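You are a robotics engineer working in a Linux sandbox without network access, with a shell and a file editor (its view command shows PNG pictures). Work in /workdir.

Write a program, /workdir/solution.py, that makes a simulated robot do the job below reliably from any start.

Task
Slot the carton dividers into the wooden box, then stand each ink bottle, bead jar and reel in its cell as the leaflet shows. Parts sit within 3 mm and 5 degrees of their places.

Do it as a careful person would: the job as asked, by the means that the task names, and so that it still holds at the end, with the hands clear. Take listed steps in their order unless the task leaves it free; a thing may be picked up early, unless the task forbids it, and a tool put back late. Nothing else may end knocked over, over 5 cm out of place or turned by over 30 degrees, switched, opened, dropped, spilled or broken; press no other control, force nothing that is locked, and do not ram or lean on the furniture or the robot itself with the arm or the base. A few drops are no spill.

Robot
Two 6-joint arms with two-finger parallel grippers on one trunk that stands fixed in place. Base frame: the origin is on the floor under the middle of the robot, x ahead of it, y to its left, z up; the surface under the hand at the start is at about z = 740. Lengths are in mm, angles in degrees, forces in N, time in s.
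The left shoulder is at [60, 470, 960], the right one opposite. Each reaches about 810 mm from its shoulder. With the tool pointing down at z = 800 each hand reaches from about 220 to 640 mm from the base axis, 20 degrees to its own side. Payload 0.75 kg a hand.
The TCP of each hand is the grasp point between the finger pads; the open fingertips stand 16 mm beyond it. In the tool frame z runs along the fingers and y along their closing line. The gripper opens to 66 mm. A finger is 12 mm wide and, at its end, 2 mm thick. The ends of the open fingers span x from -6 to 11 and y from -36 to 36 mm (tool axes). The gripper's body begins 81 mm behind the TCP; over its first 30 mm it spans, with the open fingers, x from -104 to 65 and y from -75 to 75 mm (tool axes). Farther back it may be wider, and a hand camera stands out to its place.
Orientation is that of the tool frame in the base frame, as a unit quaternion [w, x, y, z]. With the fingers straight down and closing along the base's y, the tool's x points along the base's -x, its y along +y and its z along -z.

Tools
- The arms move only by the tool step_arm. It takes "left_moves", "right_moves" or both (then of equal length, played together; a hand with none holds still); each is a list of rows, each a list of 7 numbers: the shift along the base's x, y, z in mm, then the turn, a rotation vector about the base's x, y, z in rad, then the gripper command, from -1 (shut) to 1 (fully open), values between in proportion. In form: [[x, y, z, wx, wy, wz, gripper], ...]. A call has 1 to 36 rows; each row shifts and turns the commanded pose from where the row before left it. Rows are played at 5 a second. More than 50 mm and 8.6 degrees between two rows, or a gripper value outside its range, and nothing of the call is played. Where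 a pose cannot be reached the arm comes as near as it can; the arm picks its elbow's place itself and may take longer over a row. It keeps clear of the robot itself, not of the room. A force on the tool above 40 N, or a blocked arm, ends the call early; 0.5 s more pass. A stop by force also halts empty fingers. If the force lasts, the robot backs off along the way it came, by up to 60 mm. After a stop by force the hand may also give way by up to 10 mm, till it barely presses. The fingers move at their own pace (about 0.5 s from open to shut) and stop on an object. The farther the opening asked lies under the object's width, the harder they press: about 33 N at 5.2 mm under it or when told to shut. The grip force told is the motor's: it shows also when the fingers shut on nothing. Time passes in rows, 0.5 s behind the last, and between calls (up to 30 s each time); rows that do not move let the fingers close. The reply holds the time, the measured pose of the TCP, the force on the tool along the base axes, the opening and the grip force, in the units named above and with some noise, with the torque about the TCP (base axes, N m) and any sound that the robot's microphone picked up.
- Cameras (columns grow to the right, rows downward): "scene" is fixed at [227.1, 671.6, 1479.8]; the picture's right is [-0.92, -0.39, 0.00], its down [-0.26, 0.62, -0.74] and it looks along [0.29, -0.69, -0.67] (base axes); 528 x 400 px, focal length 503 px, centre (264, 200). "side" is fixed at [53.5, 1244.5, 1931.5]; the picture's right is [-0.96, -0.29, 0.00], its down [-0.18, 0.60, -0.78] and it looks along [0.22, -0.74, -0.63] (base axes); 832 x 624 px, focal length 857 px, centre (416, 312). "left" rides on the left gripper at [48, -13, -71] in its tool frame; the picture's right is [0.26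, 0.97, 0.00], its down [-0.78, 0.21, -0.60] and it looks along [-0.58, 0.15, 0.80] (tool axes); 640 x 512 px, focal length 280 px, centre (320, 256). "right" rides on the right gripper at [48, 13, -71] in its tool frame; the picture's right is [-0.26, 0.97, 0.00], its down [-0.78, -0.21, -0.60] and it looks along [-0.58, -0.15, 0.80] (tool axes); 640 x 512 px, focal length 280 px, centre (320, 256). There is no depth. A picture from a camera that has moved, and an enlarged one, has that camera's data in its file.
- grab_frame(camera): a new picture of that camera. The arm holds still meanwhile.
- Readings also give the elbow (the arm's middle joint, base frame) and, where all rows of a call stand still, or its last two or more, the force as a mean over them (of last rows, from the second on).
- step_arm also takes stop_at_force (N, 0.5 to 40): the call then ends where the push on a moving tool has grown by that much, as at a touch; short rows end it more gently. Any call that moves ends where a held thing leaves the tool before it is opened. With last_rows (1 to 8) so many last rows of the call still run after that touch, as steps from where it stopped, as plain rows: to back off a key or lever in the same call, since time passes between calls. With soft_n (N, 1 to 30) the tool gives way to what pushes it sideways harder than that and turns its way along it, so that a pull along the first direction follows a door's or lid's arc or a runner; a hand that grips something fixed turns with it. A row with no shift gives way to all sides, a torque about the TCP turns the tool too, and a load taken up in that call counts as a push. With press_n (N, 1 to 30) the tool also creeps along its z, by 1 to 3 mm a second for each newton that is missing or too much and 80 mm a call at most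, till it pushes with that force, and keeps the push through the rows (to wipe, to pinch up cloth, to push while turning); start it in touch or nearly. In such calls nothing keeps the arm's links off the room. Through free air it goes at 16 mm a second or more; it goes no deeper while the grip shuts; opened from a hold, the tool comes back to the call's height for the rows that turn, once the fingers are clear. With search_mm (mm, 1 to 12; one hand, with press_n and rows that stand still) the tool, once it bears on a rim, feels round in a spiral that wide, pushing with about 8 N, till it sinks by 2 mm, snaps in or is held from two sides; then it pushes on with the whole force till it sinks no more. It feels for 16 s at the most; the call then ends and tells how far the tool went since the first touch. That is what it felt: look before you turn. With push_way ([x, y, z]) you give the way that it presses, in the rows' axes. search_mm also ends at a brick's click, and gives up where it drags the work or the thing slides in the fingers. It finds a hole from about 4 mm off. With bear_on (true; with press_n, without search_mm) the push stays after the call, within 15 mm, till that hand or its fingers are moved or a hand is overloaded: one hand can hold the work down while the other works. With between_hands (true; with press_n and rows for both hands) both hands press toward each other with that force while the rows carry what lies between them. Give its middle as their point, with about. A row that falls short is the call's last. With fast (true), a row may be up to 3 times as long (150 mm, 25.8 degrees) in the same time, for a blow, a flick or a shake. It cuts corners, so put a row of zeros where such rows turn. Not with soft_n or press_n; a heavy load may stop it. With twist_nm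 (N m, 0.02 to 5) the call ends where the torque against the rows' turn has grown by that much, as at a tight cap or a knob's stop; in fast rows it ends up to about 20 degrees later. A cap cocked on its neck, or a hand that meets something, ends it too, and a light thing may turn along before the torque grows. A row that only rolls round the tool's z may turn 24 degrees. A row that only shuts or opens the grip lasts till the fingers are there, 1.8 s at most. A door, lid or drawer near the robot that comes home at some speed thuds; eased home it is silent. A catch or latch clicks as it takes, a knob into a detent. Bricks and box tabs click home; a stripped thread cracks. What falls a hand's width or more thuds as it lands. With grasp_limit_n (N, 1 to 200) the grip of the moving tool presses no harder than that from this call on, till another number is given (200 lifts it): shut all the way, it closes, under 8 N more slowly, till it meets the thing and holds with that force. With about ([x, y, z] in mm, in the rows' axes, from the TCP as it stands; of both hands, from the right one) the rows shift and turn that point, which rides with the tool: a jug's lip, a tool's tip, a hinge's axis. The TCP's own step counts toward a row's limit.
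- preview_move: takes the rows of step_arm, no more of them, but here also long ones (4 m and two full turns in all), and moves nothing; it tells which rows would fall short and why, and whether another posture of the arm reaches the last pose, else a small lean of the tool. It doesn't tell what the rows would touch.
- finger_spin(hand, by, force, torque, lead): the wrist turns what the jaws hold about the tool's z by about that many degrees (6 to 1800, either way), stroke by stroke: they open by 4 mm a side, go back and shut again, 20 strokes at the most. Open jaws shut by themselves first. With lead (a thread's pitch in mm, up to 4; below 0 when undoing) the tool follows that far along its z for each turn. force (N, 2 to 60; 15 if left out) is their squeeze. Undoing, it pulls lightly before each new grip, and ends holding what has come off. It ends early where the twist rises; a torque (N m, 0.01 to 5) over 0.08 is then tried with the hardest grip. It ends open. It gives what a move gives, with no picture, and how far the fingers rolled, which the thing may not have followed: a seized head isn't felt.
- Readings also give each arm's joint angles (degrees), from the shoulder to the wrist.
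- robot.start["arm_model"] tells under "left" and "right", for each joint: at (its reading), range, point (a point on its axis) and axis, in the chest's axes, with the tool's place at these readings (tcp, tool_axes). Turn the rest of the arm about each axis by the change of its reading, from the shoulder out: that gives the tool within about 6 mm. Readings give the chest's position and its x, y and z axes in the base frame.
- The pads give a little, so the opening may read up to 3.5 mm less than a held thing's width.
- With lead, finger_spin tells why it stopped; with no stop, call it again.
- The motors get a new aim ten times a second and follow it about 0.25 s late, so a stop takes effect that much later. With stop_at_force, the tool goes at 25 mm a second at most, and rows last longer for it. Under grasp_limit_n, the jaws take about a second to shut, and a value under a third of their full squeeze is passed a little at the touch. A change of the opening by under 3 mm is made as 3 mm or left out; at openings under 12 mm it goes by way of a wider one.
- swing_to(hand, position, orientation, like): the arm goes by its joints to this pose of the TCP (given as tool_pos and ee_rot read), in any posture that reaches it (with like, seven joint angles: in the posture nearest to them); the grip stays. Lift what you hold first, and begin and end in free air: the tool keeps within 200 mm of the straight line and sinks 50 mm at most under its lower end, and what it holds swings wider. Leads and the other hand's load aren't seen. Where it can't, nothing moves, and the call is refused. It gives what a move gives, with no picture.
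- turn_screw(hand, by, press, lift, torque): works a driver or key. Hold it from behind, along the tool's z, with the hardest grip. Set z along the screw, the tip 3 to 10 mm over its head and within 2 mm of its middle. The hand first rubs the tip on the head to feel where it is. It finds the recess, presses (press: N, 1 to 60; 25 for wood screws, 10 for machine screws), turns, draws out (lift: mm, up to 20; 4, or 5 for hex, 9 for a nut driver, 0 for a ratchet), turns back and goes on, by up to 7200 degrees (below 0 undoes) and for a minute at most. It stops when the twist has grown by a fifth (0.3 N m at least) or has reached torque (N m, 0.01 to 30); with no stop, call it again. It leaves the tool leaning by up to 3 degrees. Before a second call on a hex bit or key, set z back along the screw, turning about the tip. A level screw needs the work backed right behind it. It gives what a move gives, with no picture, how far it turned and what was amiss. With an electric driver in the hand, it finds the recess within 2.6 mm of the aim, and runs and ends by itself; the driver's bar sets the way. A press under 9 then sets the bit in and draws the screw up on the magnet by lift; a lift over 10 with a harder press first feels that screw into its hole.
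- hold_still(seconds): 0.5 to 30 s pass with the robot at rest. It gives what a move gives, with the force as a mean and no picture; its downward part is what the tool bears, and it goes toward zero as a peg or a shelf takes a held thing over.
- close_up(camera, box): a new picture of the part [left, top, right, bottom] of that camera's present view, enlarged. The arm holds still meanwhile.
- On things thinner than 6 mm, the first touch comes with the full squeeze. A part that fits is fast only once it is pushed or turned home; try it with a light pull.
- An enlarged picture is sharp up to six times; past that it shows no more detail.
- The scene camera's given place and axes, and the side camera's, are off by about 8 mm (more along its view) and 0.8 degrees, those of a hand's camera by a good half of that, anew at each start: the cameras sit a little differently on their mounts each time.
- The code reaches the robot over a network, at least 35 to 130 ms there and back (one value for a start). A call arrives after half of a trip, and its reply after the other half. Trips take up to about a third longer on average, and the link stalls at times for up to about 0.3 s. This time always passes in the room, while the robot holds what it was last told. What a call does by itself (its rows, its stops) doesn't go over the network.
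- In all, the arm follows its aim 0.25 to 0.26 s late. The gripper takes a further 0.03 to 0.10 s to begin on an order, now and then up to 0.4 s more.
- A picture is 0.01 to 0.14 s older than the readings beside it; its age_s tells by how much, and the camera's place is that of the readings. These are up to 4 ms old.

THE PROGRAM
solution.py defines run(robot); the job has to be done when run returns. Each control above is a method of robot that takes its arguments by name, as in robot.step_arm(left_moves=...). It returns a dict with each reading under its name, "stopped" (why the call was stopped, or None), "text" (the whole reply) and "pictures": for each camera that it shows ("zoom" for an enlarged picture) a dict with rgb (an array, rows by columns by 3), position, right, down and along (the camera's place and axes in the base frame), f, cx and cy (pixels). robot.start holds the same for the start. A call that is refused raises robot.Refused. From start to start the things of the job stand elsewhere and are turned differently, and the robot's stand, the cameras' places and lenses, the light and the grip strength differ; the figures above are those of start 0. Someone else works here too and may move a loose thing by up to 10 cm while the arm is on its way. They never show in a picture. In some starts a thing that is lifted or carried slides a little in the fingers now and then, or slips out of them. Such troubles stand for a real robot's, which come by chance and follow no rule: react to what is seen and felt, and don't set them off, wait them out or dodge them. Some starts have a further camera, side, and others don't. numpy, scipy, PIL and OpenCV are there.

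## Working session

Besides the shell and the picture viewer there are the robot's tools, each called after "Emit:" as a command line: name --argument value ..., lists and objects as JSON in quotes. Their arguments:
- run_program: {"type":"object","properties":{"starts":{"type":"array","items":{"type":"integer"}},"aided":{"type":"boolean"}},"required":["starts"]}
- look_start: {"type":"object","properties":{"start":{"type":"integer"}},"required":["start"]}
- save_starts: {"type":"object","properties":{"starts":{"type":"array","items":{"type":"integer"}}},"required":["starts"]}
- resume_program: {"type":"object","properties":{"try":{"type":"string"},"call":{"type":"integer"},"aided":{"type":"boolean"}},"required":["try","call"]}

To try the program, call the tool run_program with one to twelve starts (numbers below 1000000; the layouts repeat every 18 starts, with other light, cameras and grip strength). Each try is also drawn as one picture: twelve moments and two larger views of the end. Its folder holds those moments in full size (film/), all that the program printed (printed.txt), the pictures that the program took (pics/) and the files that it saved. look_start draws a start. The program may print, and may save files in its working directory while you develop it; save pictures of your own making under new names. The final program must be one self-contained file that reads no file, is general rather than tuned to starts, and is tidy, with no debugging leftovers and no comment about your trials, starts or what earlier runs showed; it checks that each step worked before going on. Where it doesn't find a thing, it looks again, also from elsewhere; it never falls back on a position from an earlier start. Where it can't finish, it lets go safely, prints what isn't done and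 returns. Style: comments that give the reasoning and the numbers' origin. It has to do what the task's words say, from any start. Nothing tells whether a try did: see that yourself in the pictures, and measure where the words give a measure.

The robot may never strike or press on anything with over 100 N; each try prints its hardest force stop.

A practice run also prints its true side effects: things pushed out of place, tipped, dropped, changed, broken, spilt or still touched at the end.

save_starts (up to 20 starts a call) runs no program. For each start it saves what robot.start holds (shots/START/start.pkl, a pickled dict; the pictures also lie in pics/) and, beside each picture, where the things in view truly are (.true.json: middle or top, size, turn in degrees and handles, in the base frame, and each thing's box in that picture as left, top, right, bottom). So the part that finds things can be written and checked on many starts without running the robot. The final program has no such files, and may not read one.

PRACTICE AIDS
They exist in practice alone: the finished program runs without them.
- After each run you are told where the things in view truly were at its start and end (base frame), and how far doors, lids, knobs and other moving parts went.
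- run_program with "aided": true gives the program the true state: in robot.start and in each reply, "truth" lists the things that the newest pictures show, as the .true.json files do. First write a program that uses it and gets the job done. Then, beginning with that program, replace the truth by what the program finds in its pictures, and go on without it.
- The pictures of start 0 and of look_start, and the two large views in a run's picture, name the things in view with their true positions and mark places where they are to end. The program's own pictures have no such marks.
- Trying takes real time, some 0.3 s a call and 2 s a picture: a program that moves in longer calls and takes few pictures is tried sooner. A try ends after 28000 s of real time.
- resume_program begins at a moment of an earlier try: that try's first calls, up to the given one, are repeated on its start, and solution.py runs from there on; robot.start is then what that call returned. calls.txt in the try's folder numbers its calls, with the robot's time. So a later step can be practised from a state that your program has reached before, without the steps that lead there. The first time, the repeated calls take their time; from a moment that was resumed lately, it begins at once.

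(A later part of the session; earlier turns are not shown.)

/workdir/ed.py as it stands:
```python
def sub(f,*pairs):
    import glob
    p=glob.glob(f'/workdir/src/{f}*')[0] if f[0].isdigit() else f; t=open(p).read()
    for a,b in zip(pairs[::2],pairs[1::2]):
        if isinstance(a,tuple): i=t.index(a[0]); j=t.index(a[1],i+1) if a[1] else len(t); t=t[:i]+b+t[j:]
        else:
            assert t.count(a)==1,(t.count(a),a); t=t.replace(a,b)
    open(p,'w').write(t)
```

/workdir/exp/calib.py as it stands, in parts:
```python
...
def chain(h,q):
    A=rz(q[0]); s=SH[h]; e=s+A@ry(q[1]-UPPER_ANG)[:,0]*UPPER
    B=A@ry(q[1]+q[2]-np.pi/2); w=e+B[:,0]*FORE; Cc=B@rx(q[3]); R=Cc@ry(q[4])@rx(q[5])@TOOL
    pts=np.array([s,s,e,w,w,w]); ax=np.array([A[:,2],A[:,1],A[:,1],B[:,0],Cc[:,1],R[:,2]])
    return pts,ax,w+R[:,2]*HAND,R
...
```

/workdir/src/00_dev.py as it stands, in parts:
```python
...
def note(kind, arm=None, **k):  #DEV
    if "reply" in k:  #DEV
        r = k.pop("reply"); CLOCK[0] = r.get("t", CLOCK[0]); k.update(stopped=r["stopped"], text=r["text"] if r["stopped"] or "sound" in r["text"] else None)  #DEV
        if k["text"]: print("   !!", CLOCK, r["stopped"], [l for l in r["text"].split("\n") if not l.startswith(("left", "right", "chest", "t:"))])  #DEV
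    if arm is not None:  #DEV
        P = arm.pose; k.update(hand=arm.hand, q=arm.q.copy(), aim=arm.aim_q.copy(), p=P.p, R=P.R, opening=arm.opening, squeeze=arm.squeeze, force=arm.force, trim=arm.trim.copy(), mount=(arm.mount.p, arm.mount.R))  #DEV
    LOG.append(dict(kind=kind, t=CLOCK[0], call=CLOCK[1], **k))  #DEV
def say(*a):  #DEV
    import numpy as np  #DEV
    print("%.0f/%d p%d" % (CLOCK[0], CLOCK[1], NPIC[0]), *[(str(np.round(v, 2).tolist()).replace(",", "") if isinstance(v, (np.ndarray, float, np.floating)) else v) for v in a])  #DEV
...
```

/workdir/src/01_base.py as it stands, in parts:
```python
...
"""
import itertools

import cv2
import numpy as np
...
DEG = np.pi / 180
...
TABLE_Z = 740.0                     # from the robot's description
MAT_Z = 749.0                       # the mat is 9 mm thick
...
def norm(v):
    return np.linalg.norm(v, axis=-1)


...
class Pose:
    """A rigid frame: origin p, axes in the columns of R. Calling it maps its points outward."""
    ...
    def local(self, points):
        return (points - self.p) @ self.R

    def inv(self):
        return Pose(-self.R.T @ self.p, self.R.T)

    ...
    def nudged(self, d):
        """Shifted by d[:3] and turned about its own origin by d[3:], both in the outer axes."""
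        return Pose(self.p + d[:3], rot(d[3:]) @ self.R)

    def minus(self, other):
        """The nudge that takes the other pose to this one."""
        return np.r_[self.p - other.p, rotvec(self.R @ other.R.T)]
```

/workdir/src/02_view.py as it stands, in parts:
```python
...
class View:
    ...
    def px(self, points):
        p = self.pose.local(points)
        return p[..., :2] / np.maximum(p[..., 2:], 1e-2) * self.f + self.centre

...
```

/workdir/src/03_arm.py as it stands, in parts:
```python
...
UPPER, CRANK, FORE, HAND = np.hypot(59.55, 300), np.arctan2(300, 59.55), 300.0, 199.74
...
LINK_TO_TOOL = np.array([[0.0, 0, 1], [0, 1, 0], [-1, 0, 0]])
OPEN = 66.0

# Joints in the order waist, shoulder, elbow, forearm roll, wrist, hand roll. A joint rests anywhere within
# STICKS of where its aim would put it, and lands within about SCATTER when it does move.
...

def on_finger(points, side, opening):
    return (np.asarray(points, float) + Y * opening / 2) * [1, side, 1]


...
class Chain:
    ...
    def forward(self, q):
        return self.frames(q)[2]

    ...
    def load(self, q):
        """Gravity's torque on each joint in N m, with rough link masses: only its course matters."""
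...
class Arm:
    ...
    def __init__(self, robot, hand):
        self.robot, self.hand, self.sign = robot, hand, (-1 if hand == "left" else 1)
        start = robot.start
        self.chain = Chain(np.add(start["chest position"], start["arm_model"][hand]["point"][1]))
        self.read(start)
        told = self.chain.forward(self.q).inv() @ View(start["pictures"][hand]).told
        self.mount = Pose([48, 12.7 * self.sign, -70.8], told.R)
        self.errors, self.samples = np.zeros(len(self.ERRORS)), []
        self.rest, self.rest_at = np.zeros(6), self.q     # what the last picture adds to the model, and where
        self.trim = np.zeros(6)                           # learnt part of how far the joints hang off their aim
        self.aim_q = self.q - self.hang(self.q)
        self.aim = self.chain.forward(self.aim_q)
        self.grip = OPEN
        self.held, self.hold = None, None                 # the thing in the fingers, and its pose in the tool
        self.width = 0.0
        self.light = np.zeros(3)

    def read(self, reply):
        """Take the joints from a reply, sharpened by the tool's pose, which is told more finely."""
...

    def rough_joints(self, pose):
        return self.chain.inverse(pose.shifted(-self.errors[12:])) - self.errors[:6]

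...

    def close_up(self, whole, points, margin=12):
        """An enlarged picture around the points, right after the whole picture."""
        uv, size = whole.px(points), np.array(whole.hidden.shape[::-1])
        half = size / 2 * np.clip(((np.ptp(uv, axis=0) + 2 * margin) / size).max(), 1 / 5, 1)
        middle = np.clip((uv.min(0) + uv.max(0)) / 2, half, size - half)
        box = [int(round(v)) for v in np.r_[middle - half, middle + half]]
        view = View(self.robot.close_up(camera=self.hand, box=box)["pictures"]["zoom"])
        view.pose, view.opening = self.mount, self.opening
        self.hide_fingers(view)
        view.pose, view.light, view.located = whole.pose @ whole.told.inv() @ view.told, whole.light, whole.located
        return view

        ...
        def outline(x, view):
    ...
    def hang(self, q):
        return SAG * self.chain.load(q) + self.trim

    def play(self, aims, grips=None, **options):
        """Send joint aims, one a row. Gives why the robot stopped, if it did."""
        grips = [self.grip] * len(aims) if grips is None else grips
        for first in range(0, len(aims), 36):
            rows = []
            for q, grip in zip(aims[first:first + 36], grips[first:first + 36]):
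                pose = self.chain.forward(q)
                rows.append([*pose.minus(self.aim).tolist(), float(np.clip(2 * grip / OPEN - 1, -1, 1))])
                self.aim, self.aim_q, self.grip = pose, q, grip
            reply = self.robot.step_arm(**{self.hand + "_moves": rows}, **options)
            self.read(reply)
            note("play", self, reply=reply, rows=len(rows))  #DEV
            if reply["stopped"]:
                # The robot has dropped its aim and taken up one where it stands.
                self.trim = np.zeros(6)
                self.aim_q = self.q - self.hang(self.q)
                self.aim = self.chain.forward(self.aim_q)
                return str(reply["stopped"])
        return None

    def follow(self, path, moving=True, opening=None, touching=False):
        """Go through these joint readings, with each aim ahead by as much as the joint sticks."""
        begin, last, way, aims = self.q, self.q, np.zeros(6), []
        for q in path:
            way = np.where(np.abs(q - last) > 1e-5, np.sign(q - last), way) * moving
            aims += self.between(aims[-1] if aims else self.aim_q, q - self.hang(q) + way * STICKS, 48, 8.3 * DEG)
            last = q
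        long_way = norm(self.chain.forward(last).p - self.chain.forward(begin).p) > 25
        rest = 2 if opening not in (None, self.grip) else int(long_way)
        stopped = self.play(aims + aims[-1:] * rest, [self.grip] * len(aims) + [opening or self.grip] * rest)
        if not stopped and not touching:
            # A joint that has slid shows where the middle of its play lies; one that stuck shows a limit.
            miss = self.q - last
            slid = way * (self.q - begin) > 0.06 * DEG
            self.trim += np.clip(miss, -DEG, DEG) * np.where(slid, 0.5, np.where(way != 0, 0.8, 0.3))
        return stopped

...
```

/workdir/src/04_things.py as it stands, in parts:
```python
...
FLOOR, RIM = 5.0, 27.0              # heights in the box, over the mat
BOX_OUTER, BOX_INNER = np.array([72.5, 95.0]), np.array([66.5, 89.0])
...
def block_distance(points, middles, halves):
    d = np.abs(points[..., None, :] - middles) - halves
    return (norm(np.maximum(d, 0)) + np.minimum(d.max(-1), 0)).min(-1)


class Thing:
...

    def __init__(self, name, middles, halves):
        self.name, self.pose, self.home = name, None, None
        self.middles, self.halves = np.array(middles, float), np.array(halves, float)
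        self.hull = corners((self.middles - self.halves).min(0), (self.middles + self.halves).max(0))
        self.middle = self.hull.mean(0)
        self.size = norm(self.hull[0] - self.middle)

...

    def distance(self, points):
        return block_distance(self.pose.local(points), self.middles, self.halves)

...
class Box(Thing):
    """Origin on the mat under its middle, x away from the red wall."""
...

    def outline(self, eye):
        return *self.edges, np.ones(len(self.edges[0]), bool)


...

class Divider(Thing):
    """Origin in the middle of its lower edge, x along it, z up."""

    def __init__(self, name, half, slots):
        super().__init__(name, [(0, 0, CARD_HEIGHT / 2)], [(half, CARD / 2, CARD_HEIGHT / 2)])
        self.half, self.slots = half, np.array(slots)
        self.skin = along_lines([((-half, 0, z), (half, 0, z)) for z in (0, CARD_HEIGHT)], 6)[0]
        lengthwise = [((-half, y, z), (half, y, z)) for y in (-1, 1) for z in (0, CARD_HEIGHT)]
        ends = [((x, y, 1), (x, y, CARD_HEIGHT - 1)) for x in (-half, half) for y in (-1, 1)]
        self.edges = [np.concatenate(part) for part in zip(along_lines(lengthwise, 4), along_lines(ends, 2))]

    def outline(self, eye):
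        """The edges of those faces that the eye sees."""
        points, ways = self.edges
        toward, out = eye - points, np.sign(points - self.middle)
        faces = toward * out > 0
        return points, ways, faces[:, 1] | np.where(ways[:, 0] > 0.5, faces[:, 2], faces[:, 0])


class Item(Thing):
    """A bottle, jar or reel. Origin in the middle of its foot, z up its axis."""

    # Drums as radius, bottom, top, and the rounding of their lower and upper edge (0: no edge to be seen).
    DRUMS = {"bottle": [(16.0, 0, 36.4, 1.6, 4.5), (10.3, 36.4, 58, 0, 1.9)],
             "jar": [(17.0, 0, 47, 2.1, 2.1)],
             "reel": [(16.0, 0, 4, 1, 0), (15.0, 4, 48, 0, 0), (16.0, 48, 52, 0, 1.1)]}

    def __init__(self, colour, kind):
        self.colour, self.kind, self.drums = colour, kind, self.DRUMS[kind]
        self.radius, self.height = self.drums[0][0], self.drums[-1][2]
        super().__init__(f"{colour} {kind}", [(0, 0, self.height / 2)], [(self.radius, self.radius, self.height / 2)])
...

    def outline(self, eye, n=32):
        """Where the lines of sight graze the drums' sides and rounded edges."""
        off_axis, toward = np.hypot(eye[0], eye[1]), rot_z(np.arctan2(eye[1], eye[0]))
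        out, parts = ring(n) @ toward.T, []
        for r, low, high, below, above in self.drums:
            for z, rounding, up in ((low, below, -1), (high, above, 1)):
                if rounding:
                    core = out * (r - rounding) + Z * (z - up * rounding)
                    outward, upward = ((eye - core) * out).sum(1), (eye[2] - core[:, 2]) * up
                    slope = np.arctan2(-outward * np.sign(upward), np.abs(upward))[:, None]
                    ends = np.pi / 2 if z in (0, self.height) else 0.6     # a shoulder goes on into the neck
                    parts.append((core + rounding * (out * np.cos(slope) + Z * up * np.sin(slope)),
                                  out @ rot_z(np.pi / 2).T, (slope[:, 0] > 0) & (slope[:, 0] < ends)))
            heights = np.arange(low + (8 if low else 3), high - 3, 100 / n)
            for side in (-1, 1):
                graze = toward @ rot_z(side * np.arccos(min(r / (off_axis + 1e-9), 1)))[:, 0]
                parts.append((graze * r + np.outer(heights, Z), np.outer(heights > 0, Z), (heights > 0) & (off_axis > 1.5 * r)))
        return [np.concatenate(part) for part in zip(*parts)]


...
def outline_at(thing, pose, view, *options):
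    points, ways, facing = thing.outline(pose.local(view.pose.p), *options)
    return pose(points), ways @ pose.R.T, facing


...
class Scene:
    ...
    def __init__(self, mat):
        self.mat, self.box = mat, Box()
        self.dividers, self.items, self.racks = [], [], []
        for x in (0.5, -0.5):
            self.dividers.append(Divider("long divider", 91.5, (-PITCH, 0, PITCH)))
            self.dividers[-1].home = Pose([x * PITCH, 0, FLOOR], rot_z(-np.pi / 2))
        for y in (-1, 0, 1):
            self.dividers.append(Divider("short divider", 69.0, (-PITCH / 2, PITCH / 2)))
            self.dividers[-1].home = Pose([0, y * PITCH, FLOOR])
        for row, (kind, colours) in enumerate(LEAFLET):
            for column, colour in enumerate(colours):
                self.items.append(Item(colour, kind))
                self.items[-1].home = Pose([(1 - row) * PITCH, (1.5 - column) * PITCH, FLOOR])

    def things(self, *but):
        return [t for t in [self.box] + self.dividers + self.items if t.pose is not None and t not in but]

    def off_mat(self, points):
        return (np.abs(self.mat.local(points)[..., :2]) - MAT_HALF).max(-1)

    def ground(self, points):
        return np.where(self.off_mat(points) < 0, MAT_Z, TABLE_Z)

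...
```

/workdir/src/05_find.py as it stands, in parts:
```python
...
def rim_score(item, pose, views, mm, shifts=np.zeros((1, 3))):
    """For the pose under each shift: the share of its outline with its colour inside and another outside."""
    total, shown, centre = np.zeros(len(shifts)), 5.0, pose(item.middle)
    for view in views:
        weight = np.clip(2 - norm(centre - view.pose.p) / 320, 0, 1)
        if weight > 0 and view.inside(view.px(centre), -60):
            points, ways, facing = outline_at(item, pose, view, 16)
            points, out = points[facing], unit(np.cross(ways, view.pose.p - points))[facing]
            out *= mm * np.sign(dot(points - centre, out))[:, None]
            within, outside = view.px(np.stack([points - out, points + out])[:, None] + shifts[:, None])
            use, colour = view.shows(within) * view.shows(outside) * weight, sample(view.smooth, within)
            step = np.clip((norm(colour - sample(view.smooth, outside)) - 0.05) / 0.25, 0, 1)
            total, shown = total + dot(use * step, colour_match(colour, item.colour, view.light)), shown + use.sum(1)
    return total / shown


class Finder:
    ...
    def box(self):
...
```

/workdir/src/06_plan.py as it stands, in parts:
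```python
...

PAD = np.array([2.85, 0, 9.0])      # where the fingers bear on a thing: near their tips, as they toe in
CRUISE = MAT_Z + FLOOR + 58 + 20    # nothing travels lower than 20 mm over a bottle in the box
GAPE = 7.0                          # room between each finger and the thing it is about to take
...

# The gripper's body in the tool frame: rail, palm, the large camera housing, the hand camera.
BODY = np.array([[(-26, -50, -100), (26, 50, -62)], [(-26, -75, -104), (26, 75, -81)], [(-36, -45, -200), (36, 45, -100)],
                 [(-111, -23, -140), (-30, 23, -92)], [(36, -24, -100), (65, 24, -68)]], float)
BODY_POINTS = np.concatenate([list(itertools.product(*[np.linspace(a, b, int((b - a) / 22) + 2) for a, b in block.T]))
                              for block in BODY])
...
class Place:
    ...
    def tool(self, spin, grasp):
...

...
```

```bash
cd /workdir
./py - <<'E'
from ed import sub
sub('01','import itertools\n','import itertools\nfrom contextlib import contextmanager\n')
sub('03',
'''        self.held, self.hold = None, None                 # the thing in the fingers, and its pose in the tool
        self.width = 0.0
        self.light = np.zeros(3)
''','''        self.held, self.width = None, 0.0                 # the thing in the fingers
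        self.gripped, self.slid = Pose(), np.zeros(6)     # its pose in the tool when taken, and its shift since
        self.empty = 0.0                                  # what the opening reads when shut on nothing
        self.view, self.light = None, np.zeros(3)         # the last picture, until the arm moves on
        self.partner = None
''',
'''    def rough_joints(self, pose):''','''    def hold_after(self, slid):
        return Pose(PAD).nudged(slid) @ Pose(-PAD) @ self.gripped

    @property
    def hold(self):
        """The held thing's pose in the tool."""
        return self.hold_after(self.slid)

    def rough_joints(self, pose):''',
'OPEN = 66.0\n','OPEN = 66.0\nPAD = np.array([2.85, 0, 9.0])      # where the fingers bear on a thing: near their tips, as they toe in\n',
('    def close_up(self','        half = size'),'''    def close_up(self, points, margin=14):
        """An enlarged picture around the points, from where the last whole picture was taken."""
        whole = self.view
        uv, size = whole.px(points), np.array(whole.hidden.shape[::-1])
''',
('        grips = [self.grip] * len(aims) if','    def follow('),'''        grips = [self.grip] * len(aims) if grips is None else grips
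        self.view = None
        for first in range(0, len(aims), 36):
            rows, sent = [], [self.aim_q] + aims[first:first + 36]
            for q, grip in zip(sent[1:], grips[first:]):
                pose = self.chain.forward(q)
                rows.append([*pose.minus(self.aim).tolist(), float(np.clip(2 * grip / OPEN - 1, -1, 1))])
                self.aim, self.aim_q, self.grip = pose, q, grip
            reply = self.robot.step_arm(**{self.hand + "_moves": rows}, **options)
            self.read(reply)
            self.partner.read(reply)
            note("play", self, reply=reply, rows=len(rows))  #DEV
            if reply["stopped"]:
                self.regain_aim(sent)
                return str(reply["stopped"])
        return None

    def regain_aim(self, sent):
        """After a stop the robot aims at that point of the call's way which the tool has got to."""
        self.read(self.robot.hold_still(seconds=1.5))
        here = self.chain.forward(self.q - self.hang(self.q))
        way = np.concatenate([np.linspace(a, b, 25) for a, b in zip(sent, sent[1:])])
        self.aim_q = min(way, key=lambda q: norm(self.chain.forward(q).minus(here) * [1, 1, 1, HAND, HAND, HAND]))
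        self.aim = self.chain.forward(self.aim_q)
        say("  regain", self.aim.minus(here) * [1, 1, 1, 57.3, 57.3, 57.3])  #DEV
        if norm(self.aim.p - here.p) > 12:      # further than friction explains: it has backed off or given way
            self.aim = Pose(here.p, self.aim.R)

''')
sub('04',
'''    def __init__(self, name, middles, halves):
        self.name, self.pose, self.home = name, None, None
''','''    def __init__(self, name, middles, halves):
        self.name, self.colour, self.pose, self.last_seen = name, name, None, None
        self.home = None            # its place in the box's frame
''',
'''    def distance(self, points):
        return block_distance(''','''    def lose(self):
        self.pose, self.last_seen = None, self.centre

    def distance(self, points):
        return block_distance(''',
'''class Divider(Thing):
    """Origin in the middle of its lower edge, x along it, z up."""
''','''class Gripper(Thing):
    """A shut hand, as something that the other hand has to keep clear of."""

    def __init__(self):
        blocks = np.r_[BODY, [[(-13, -16, -14), (14, 16, 15.4)], [(-24, -29, -62), (22, 29, -14)]]]
        super().__init__("hand", blocks.mean(1), np.ptp(blocks, axis=1) / 2)


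class Divider(Thing):
    """Origin in the middle of its lower edge, x along it, z up."""

    PLAY = np.array([1.5, 0.4, 1.5, 0.01, 0.03, 0.006])     # how it may sit otherwise in the fingers than thought
''',
'''    def outline(self, eye):
        """The edges of those faces''','''    def outline(self, eye, fine=True):
        """The edges of those faces''',
'''    # Drums as radius''','''    PLAY = np.array([1.2, 0.5, 1.2, 0.012, 0.02, 0.012])
    # Drums as radius''',
'''    def outline(self, eye, n=32):
        """Where the lines of sight graze the drums' sides and rounded edges."""
''','''    def outline(self, eye, fine=True):
        """Where the lines of sight graze the drums' sides and rounded edges."""
        n = 32 if fine else 16
''',
'''        self.mat, self.box = mat, Box()
''','''        self.mat, self.box, self.gripper = mat, Box(), Gripper()
''',
('    def things(self','    def off_mat('),'''        self.parts = self.dividers + self.items

    def things(self, *but):
        return [t for t in [self.box, self.gripper] + self.parts if t.pose is not None and t not in but]

    def lost(self):
        return [t for t in [self.box] + self.parts if t.pose is None]

    @contextmanager
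    def supposing(self, poses):
        """For planning: these things have these poses meanwhile."""
        before = {thing: thing.pose for thing in poses}
        for thing in poses:
            thing.pose = poses[thing]
        try:
            yield
        finally:
            for thing in poses:
                thing.pose = before[thing]

    def in_box(self, points):
        return self.box.pose is not None and (np.abs(self.box.pose.local(points)[..., :2]) < BOX_INNER).all(-1)

    def error(self, part):
        """How far a part is from its place, in mm; infinite if it leans by more than 3 degrees."""
        if part.pose is None or self.box.pose is None:
            return np.inf
        seen = (self.box.pose @ part.home).inv() @ part.pose
        aligned = min(seen.R[2, 2], abs(seen.R[0, 0]) if isinstance(part, Divider) else 1)
        return norm(seen.p) if aligned > np.cos(3 * DEG) else np.inf

''',
'        return np.where(self.off_mat(points) < 0, MAT_Z, TABLE_Z)','        return np.where(self.off_mat(points) < 0, MAT_Z, TABLE_Z) + FLOOR * self.in_box(points)')
t=open('src/04_things.py').read().replace('FLOOR])\n\n        self.parts','FLOOR])\n        self.parts'); open('src/04_things.py','w').write(t)
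t=open('src/06_plan.py').read()
i=t.index("# The gripper's body in the tool frame"); j=t.index("BODY_POINTS =")
body=t[i:j]; t=t[:i]+"# Points all over the gripper's body and over one finger.\n"+t[j:]
t=t.replace("PAD = np.array([2.85, 0, 9.0])      # where the fingers bear on a thing: near their tips, as they toe in\n","")
open('src/06_plan.py','w').write(t)
sub('03','\n\ndef on_finger(','\n'+body+'\n\ndef on_finger(')
sub('05','outline_at(item, pose, view, 16)','outline_at(item, pose, view, False)')
E
grep -n "BODY" src/03_arm.py; ./py - <<'E'
from lib import *
L=pickle.load(open(glob.glob('runs/005_*')[0]+'/log.pkl','rb')); print(type(L),len(L)); 
for l in L[1:4]: print([k for k in (l if isinstance(l,dict) else l[-1])][:30])
E
```

```text
25:BODY = np.array([[(-26, -50, -100), (26, 50, -62)], [(-26, -75, -104), (26, 75, -81)], [(-36, -45, -200), (36, 45, -100)],
<class 'list'> 83
['n', 'kind', 'r', 'q', 'tag']
['n', 'kind', 'r', 'q', 'cam', 'box', 'tag']
['n', 'kind', 'r', 'q', 'cam', 'box', 'tag']
```

```bash
cd /workdir && ./py - <<'E'
from lib import *
L=pickle.load(open(glob.glob('runs/005_*')[0]+'/log.pkl','rb'))
print(L[1]['kind'],list(L[1]['r'])); print(L[1]['r'].get('text'))
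E
grep -n "step_arm" exp/*.py | head -5
```

```text
move ['stopped', 'text', 't', 'left_tool_pos', 'left_ee_rot', 'left_ft_force', 'left_moment', 'left_gripper_width', 'left_finger_force', 'left_joint angles', 'left_elbow', 'right_tool_pos', 'right_ee_rot', 'right_ft_force', 'right_moment', 'right_gripper_width', 'right_finger_force', 'right_joint angles', 'right_elbow', "left joints allow a turn about the tool's z of", "right joints allow a turn about the tool's z of", 'chest position', 'chest axes']
t: 1.8
left_tool_pos: [450.4, 248.2, 995.3]
left_ee_rot: [-0.007, -0.01, 1.0, -0.001]
left_ft_force: [7.3, -5.0, 1.2]
left_moment: [0.06, 0.01, 0.04]
left_gripper_width: 66.0
left_finger_force: 0.2
left_joint angles: [29.4, 18.8, 0.0, 76.9, 0.5, 85.0, 30.4]
left_elbow: [193.0, 395.0, 1224.9]
right_tool_pos: [447.2, -251.7, 999.8]
right_ee_rot: [-0.003, 0.004, 1.0, 0.0]
right_ft_force: [-5.9, -3.1, -1.1]
right_moment: [-0.04, 0.1, -0.05]
right_gripper_width: 66.0
right_finger_force: 0.1
right_joint angles: [29.3, 17.5, 0.0, 78.0, 0.2, 84.9, 29.8]
right_elbow: [187.8, -398.0, 1228.0]
left joints allow a turn about the tool's z of: [200.0, -140.0]
right joints allow a turn about the tool's z of: [140.0, -200.0]
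chest position: [-0.1, -0.1, 960.1]
chest axes: [[1.0, 0.0, 0.0], [0.0, 1.0, 0.0], [0.0, 0.0, 1.0]]
```

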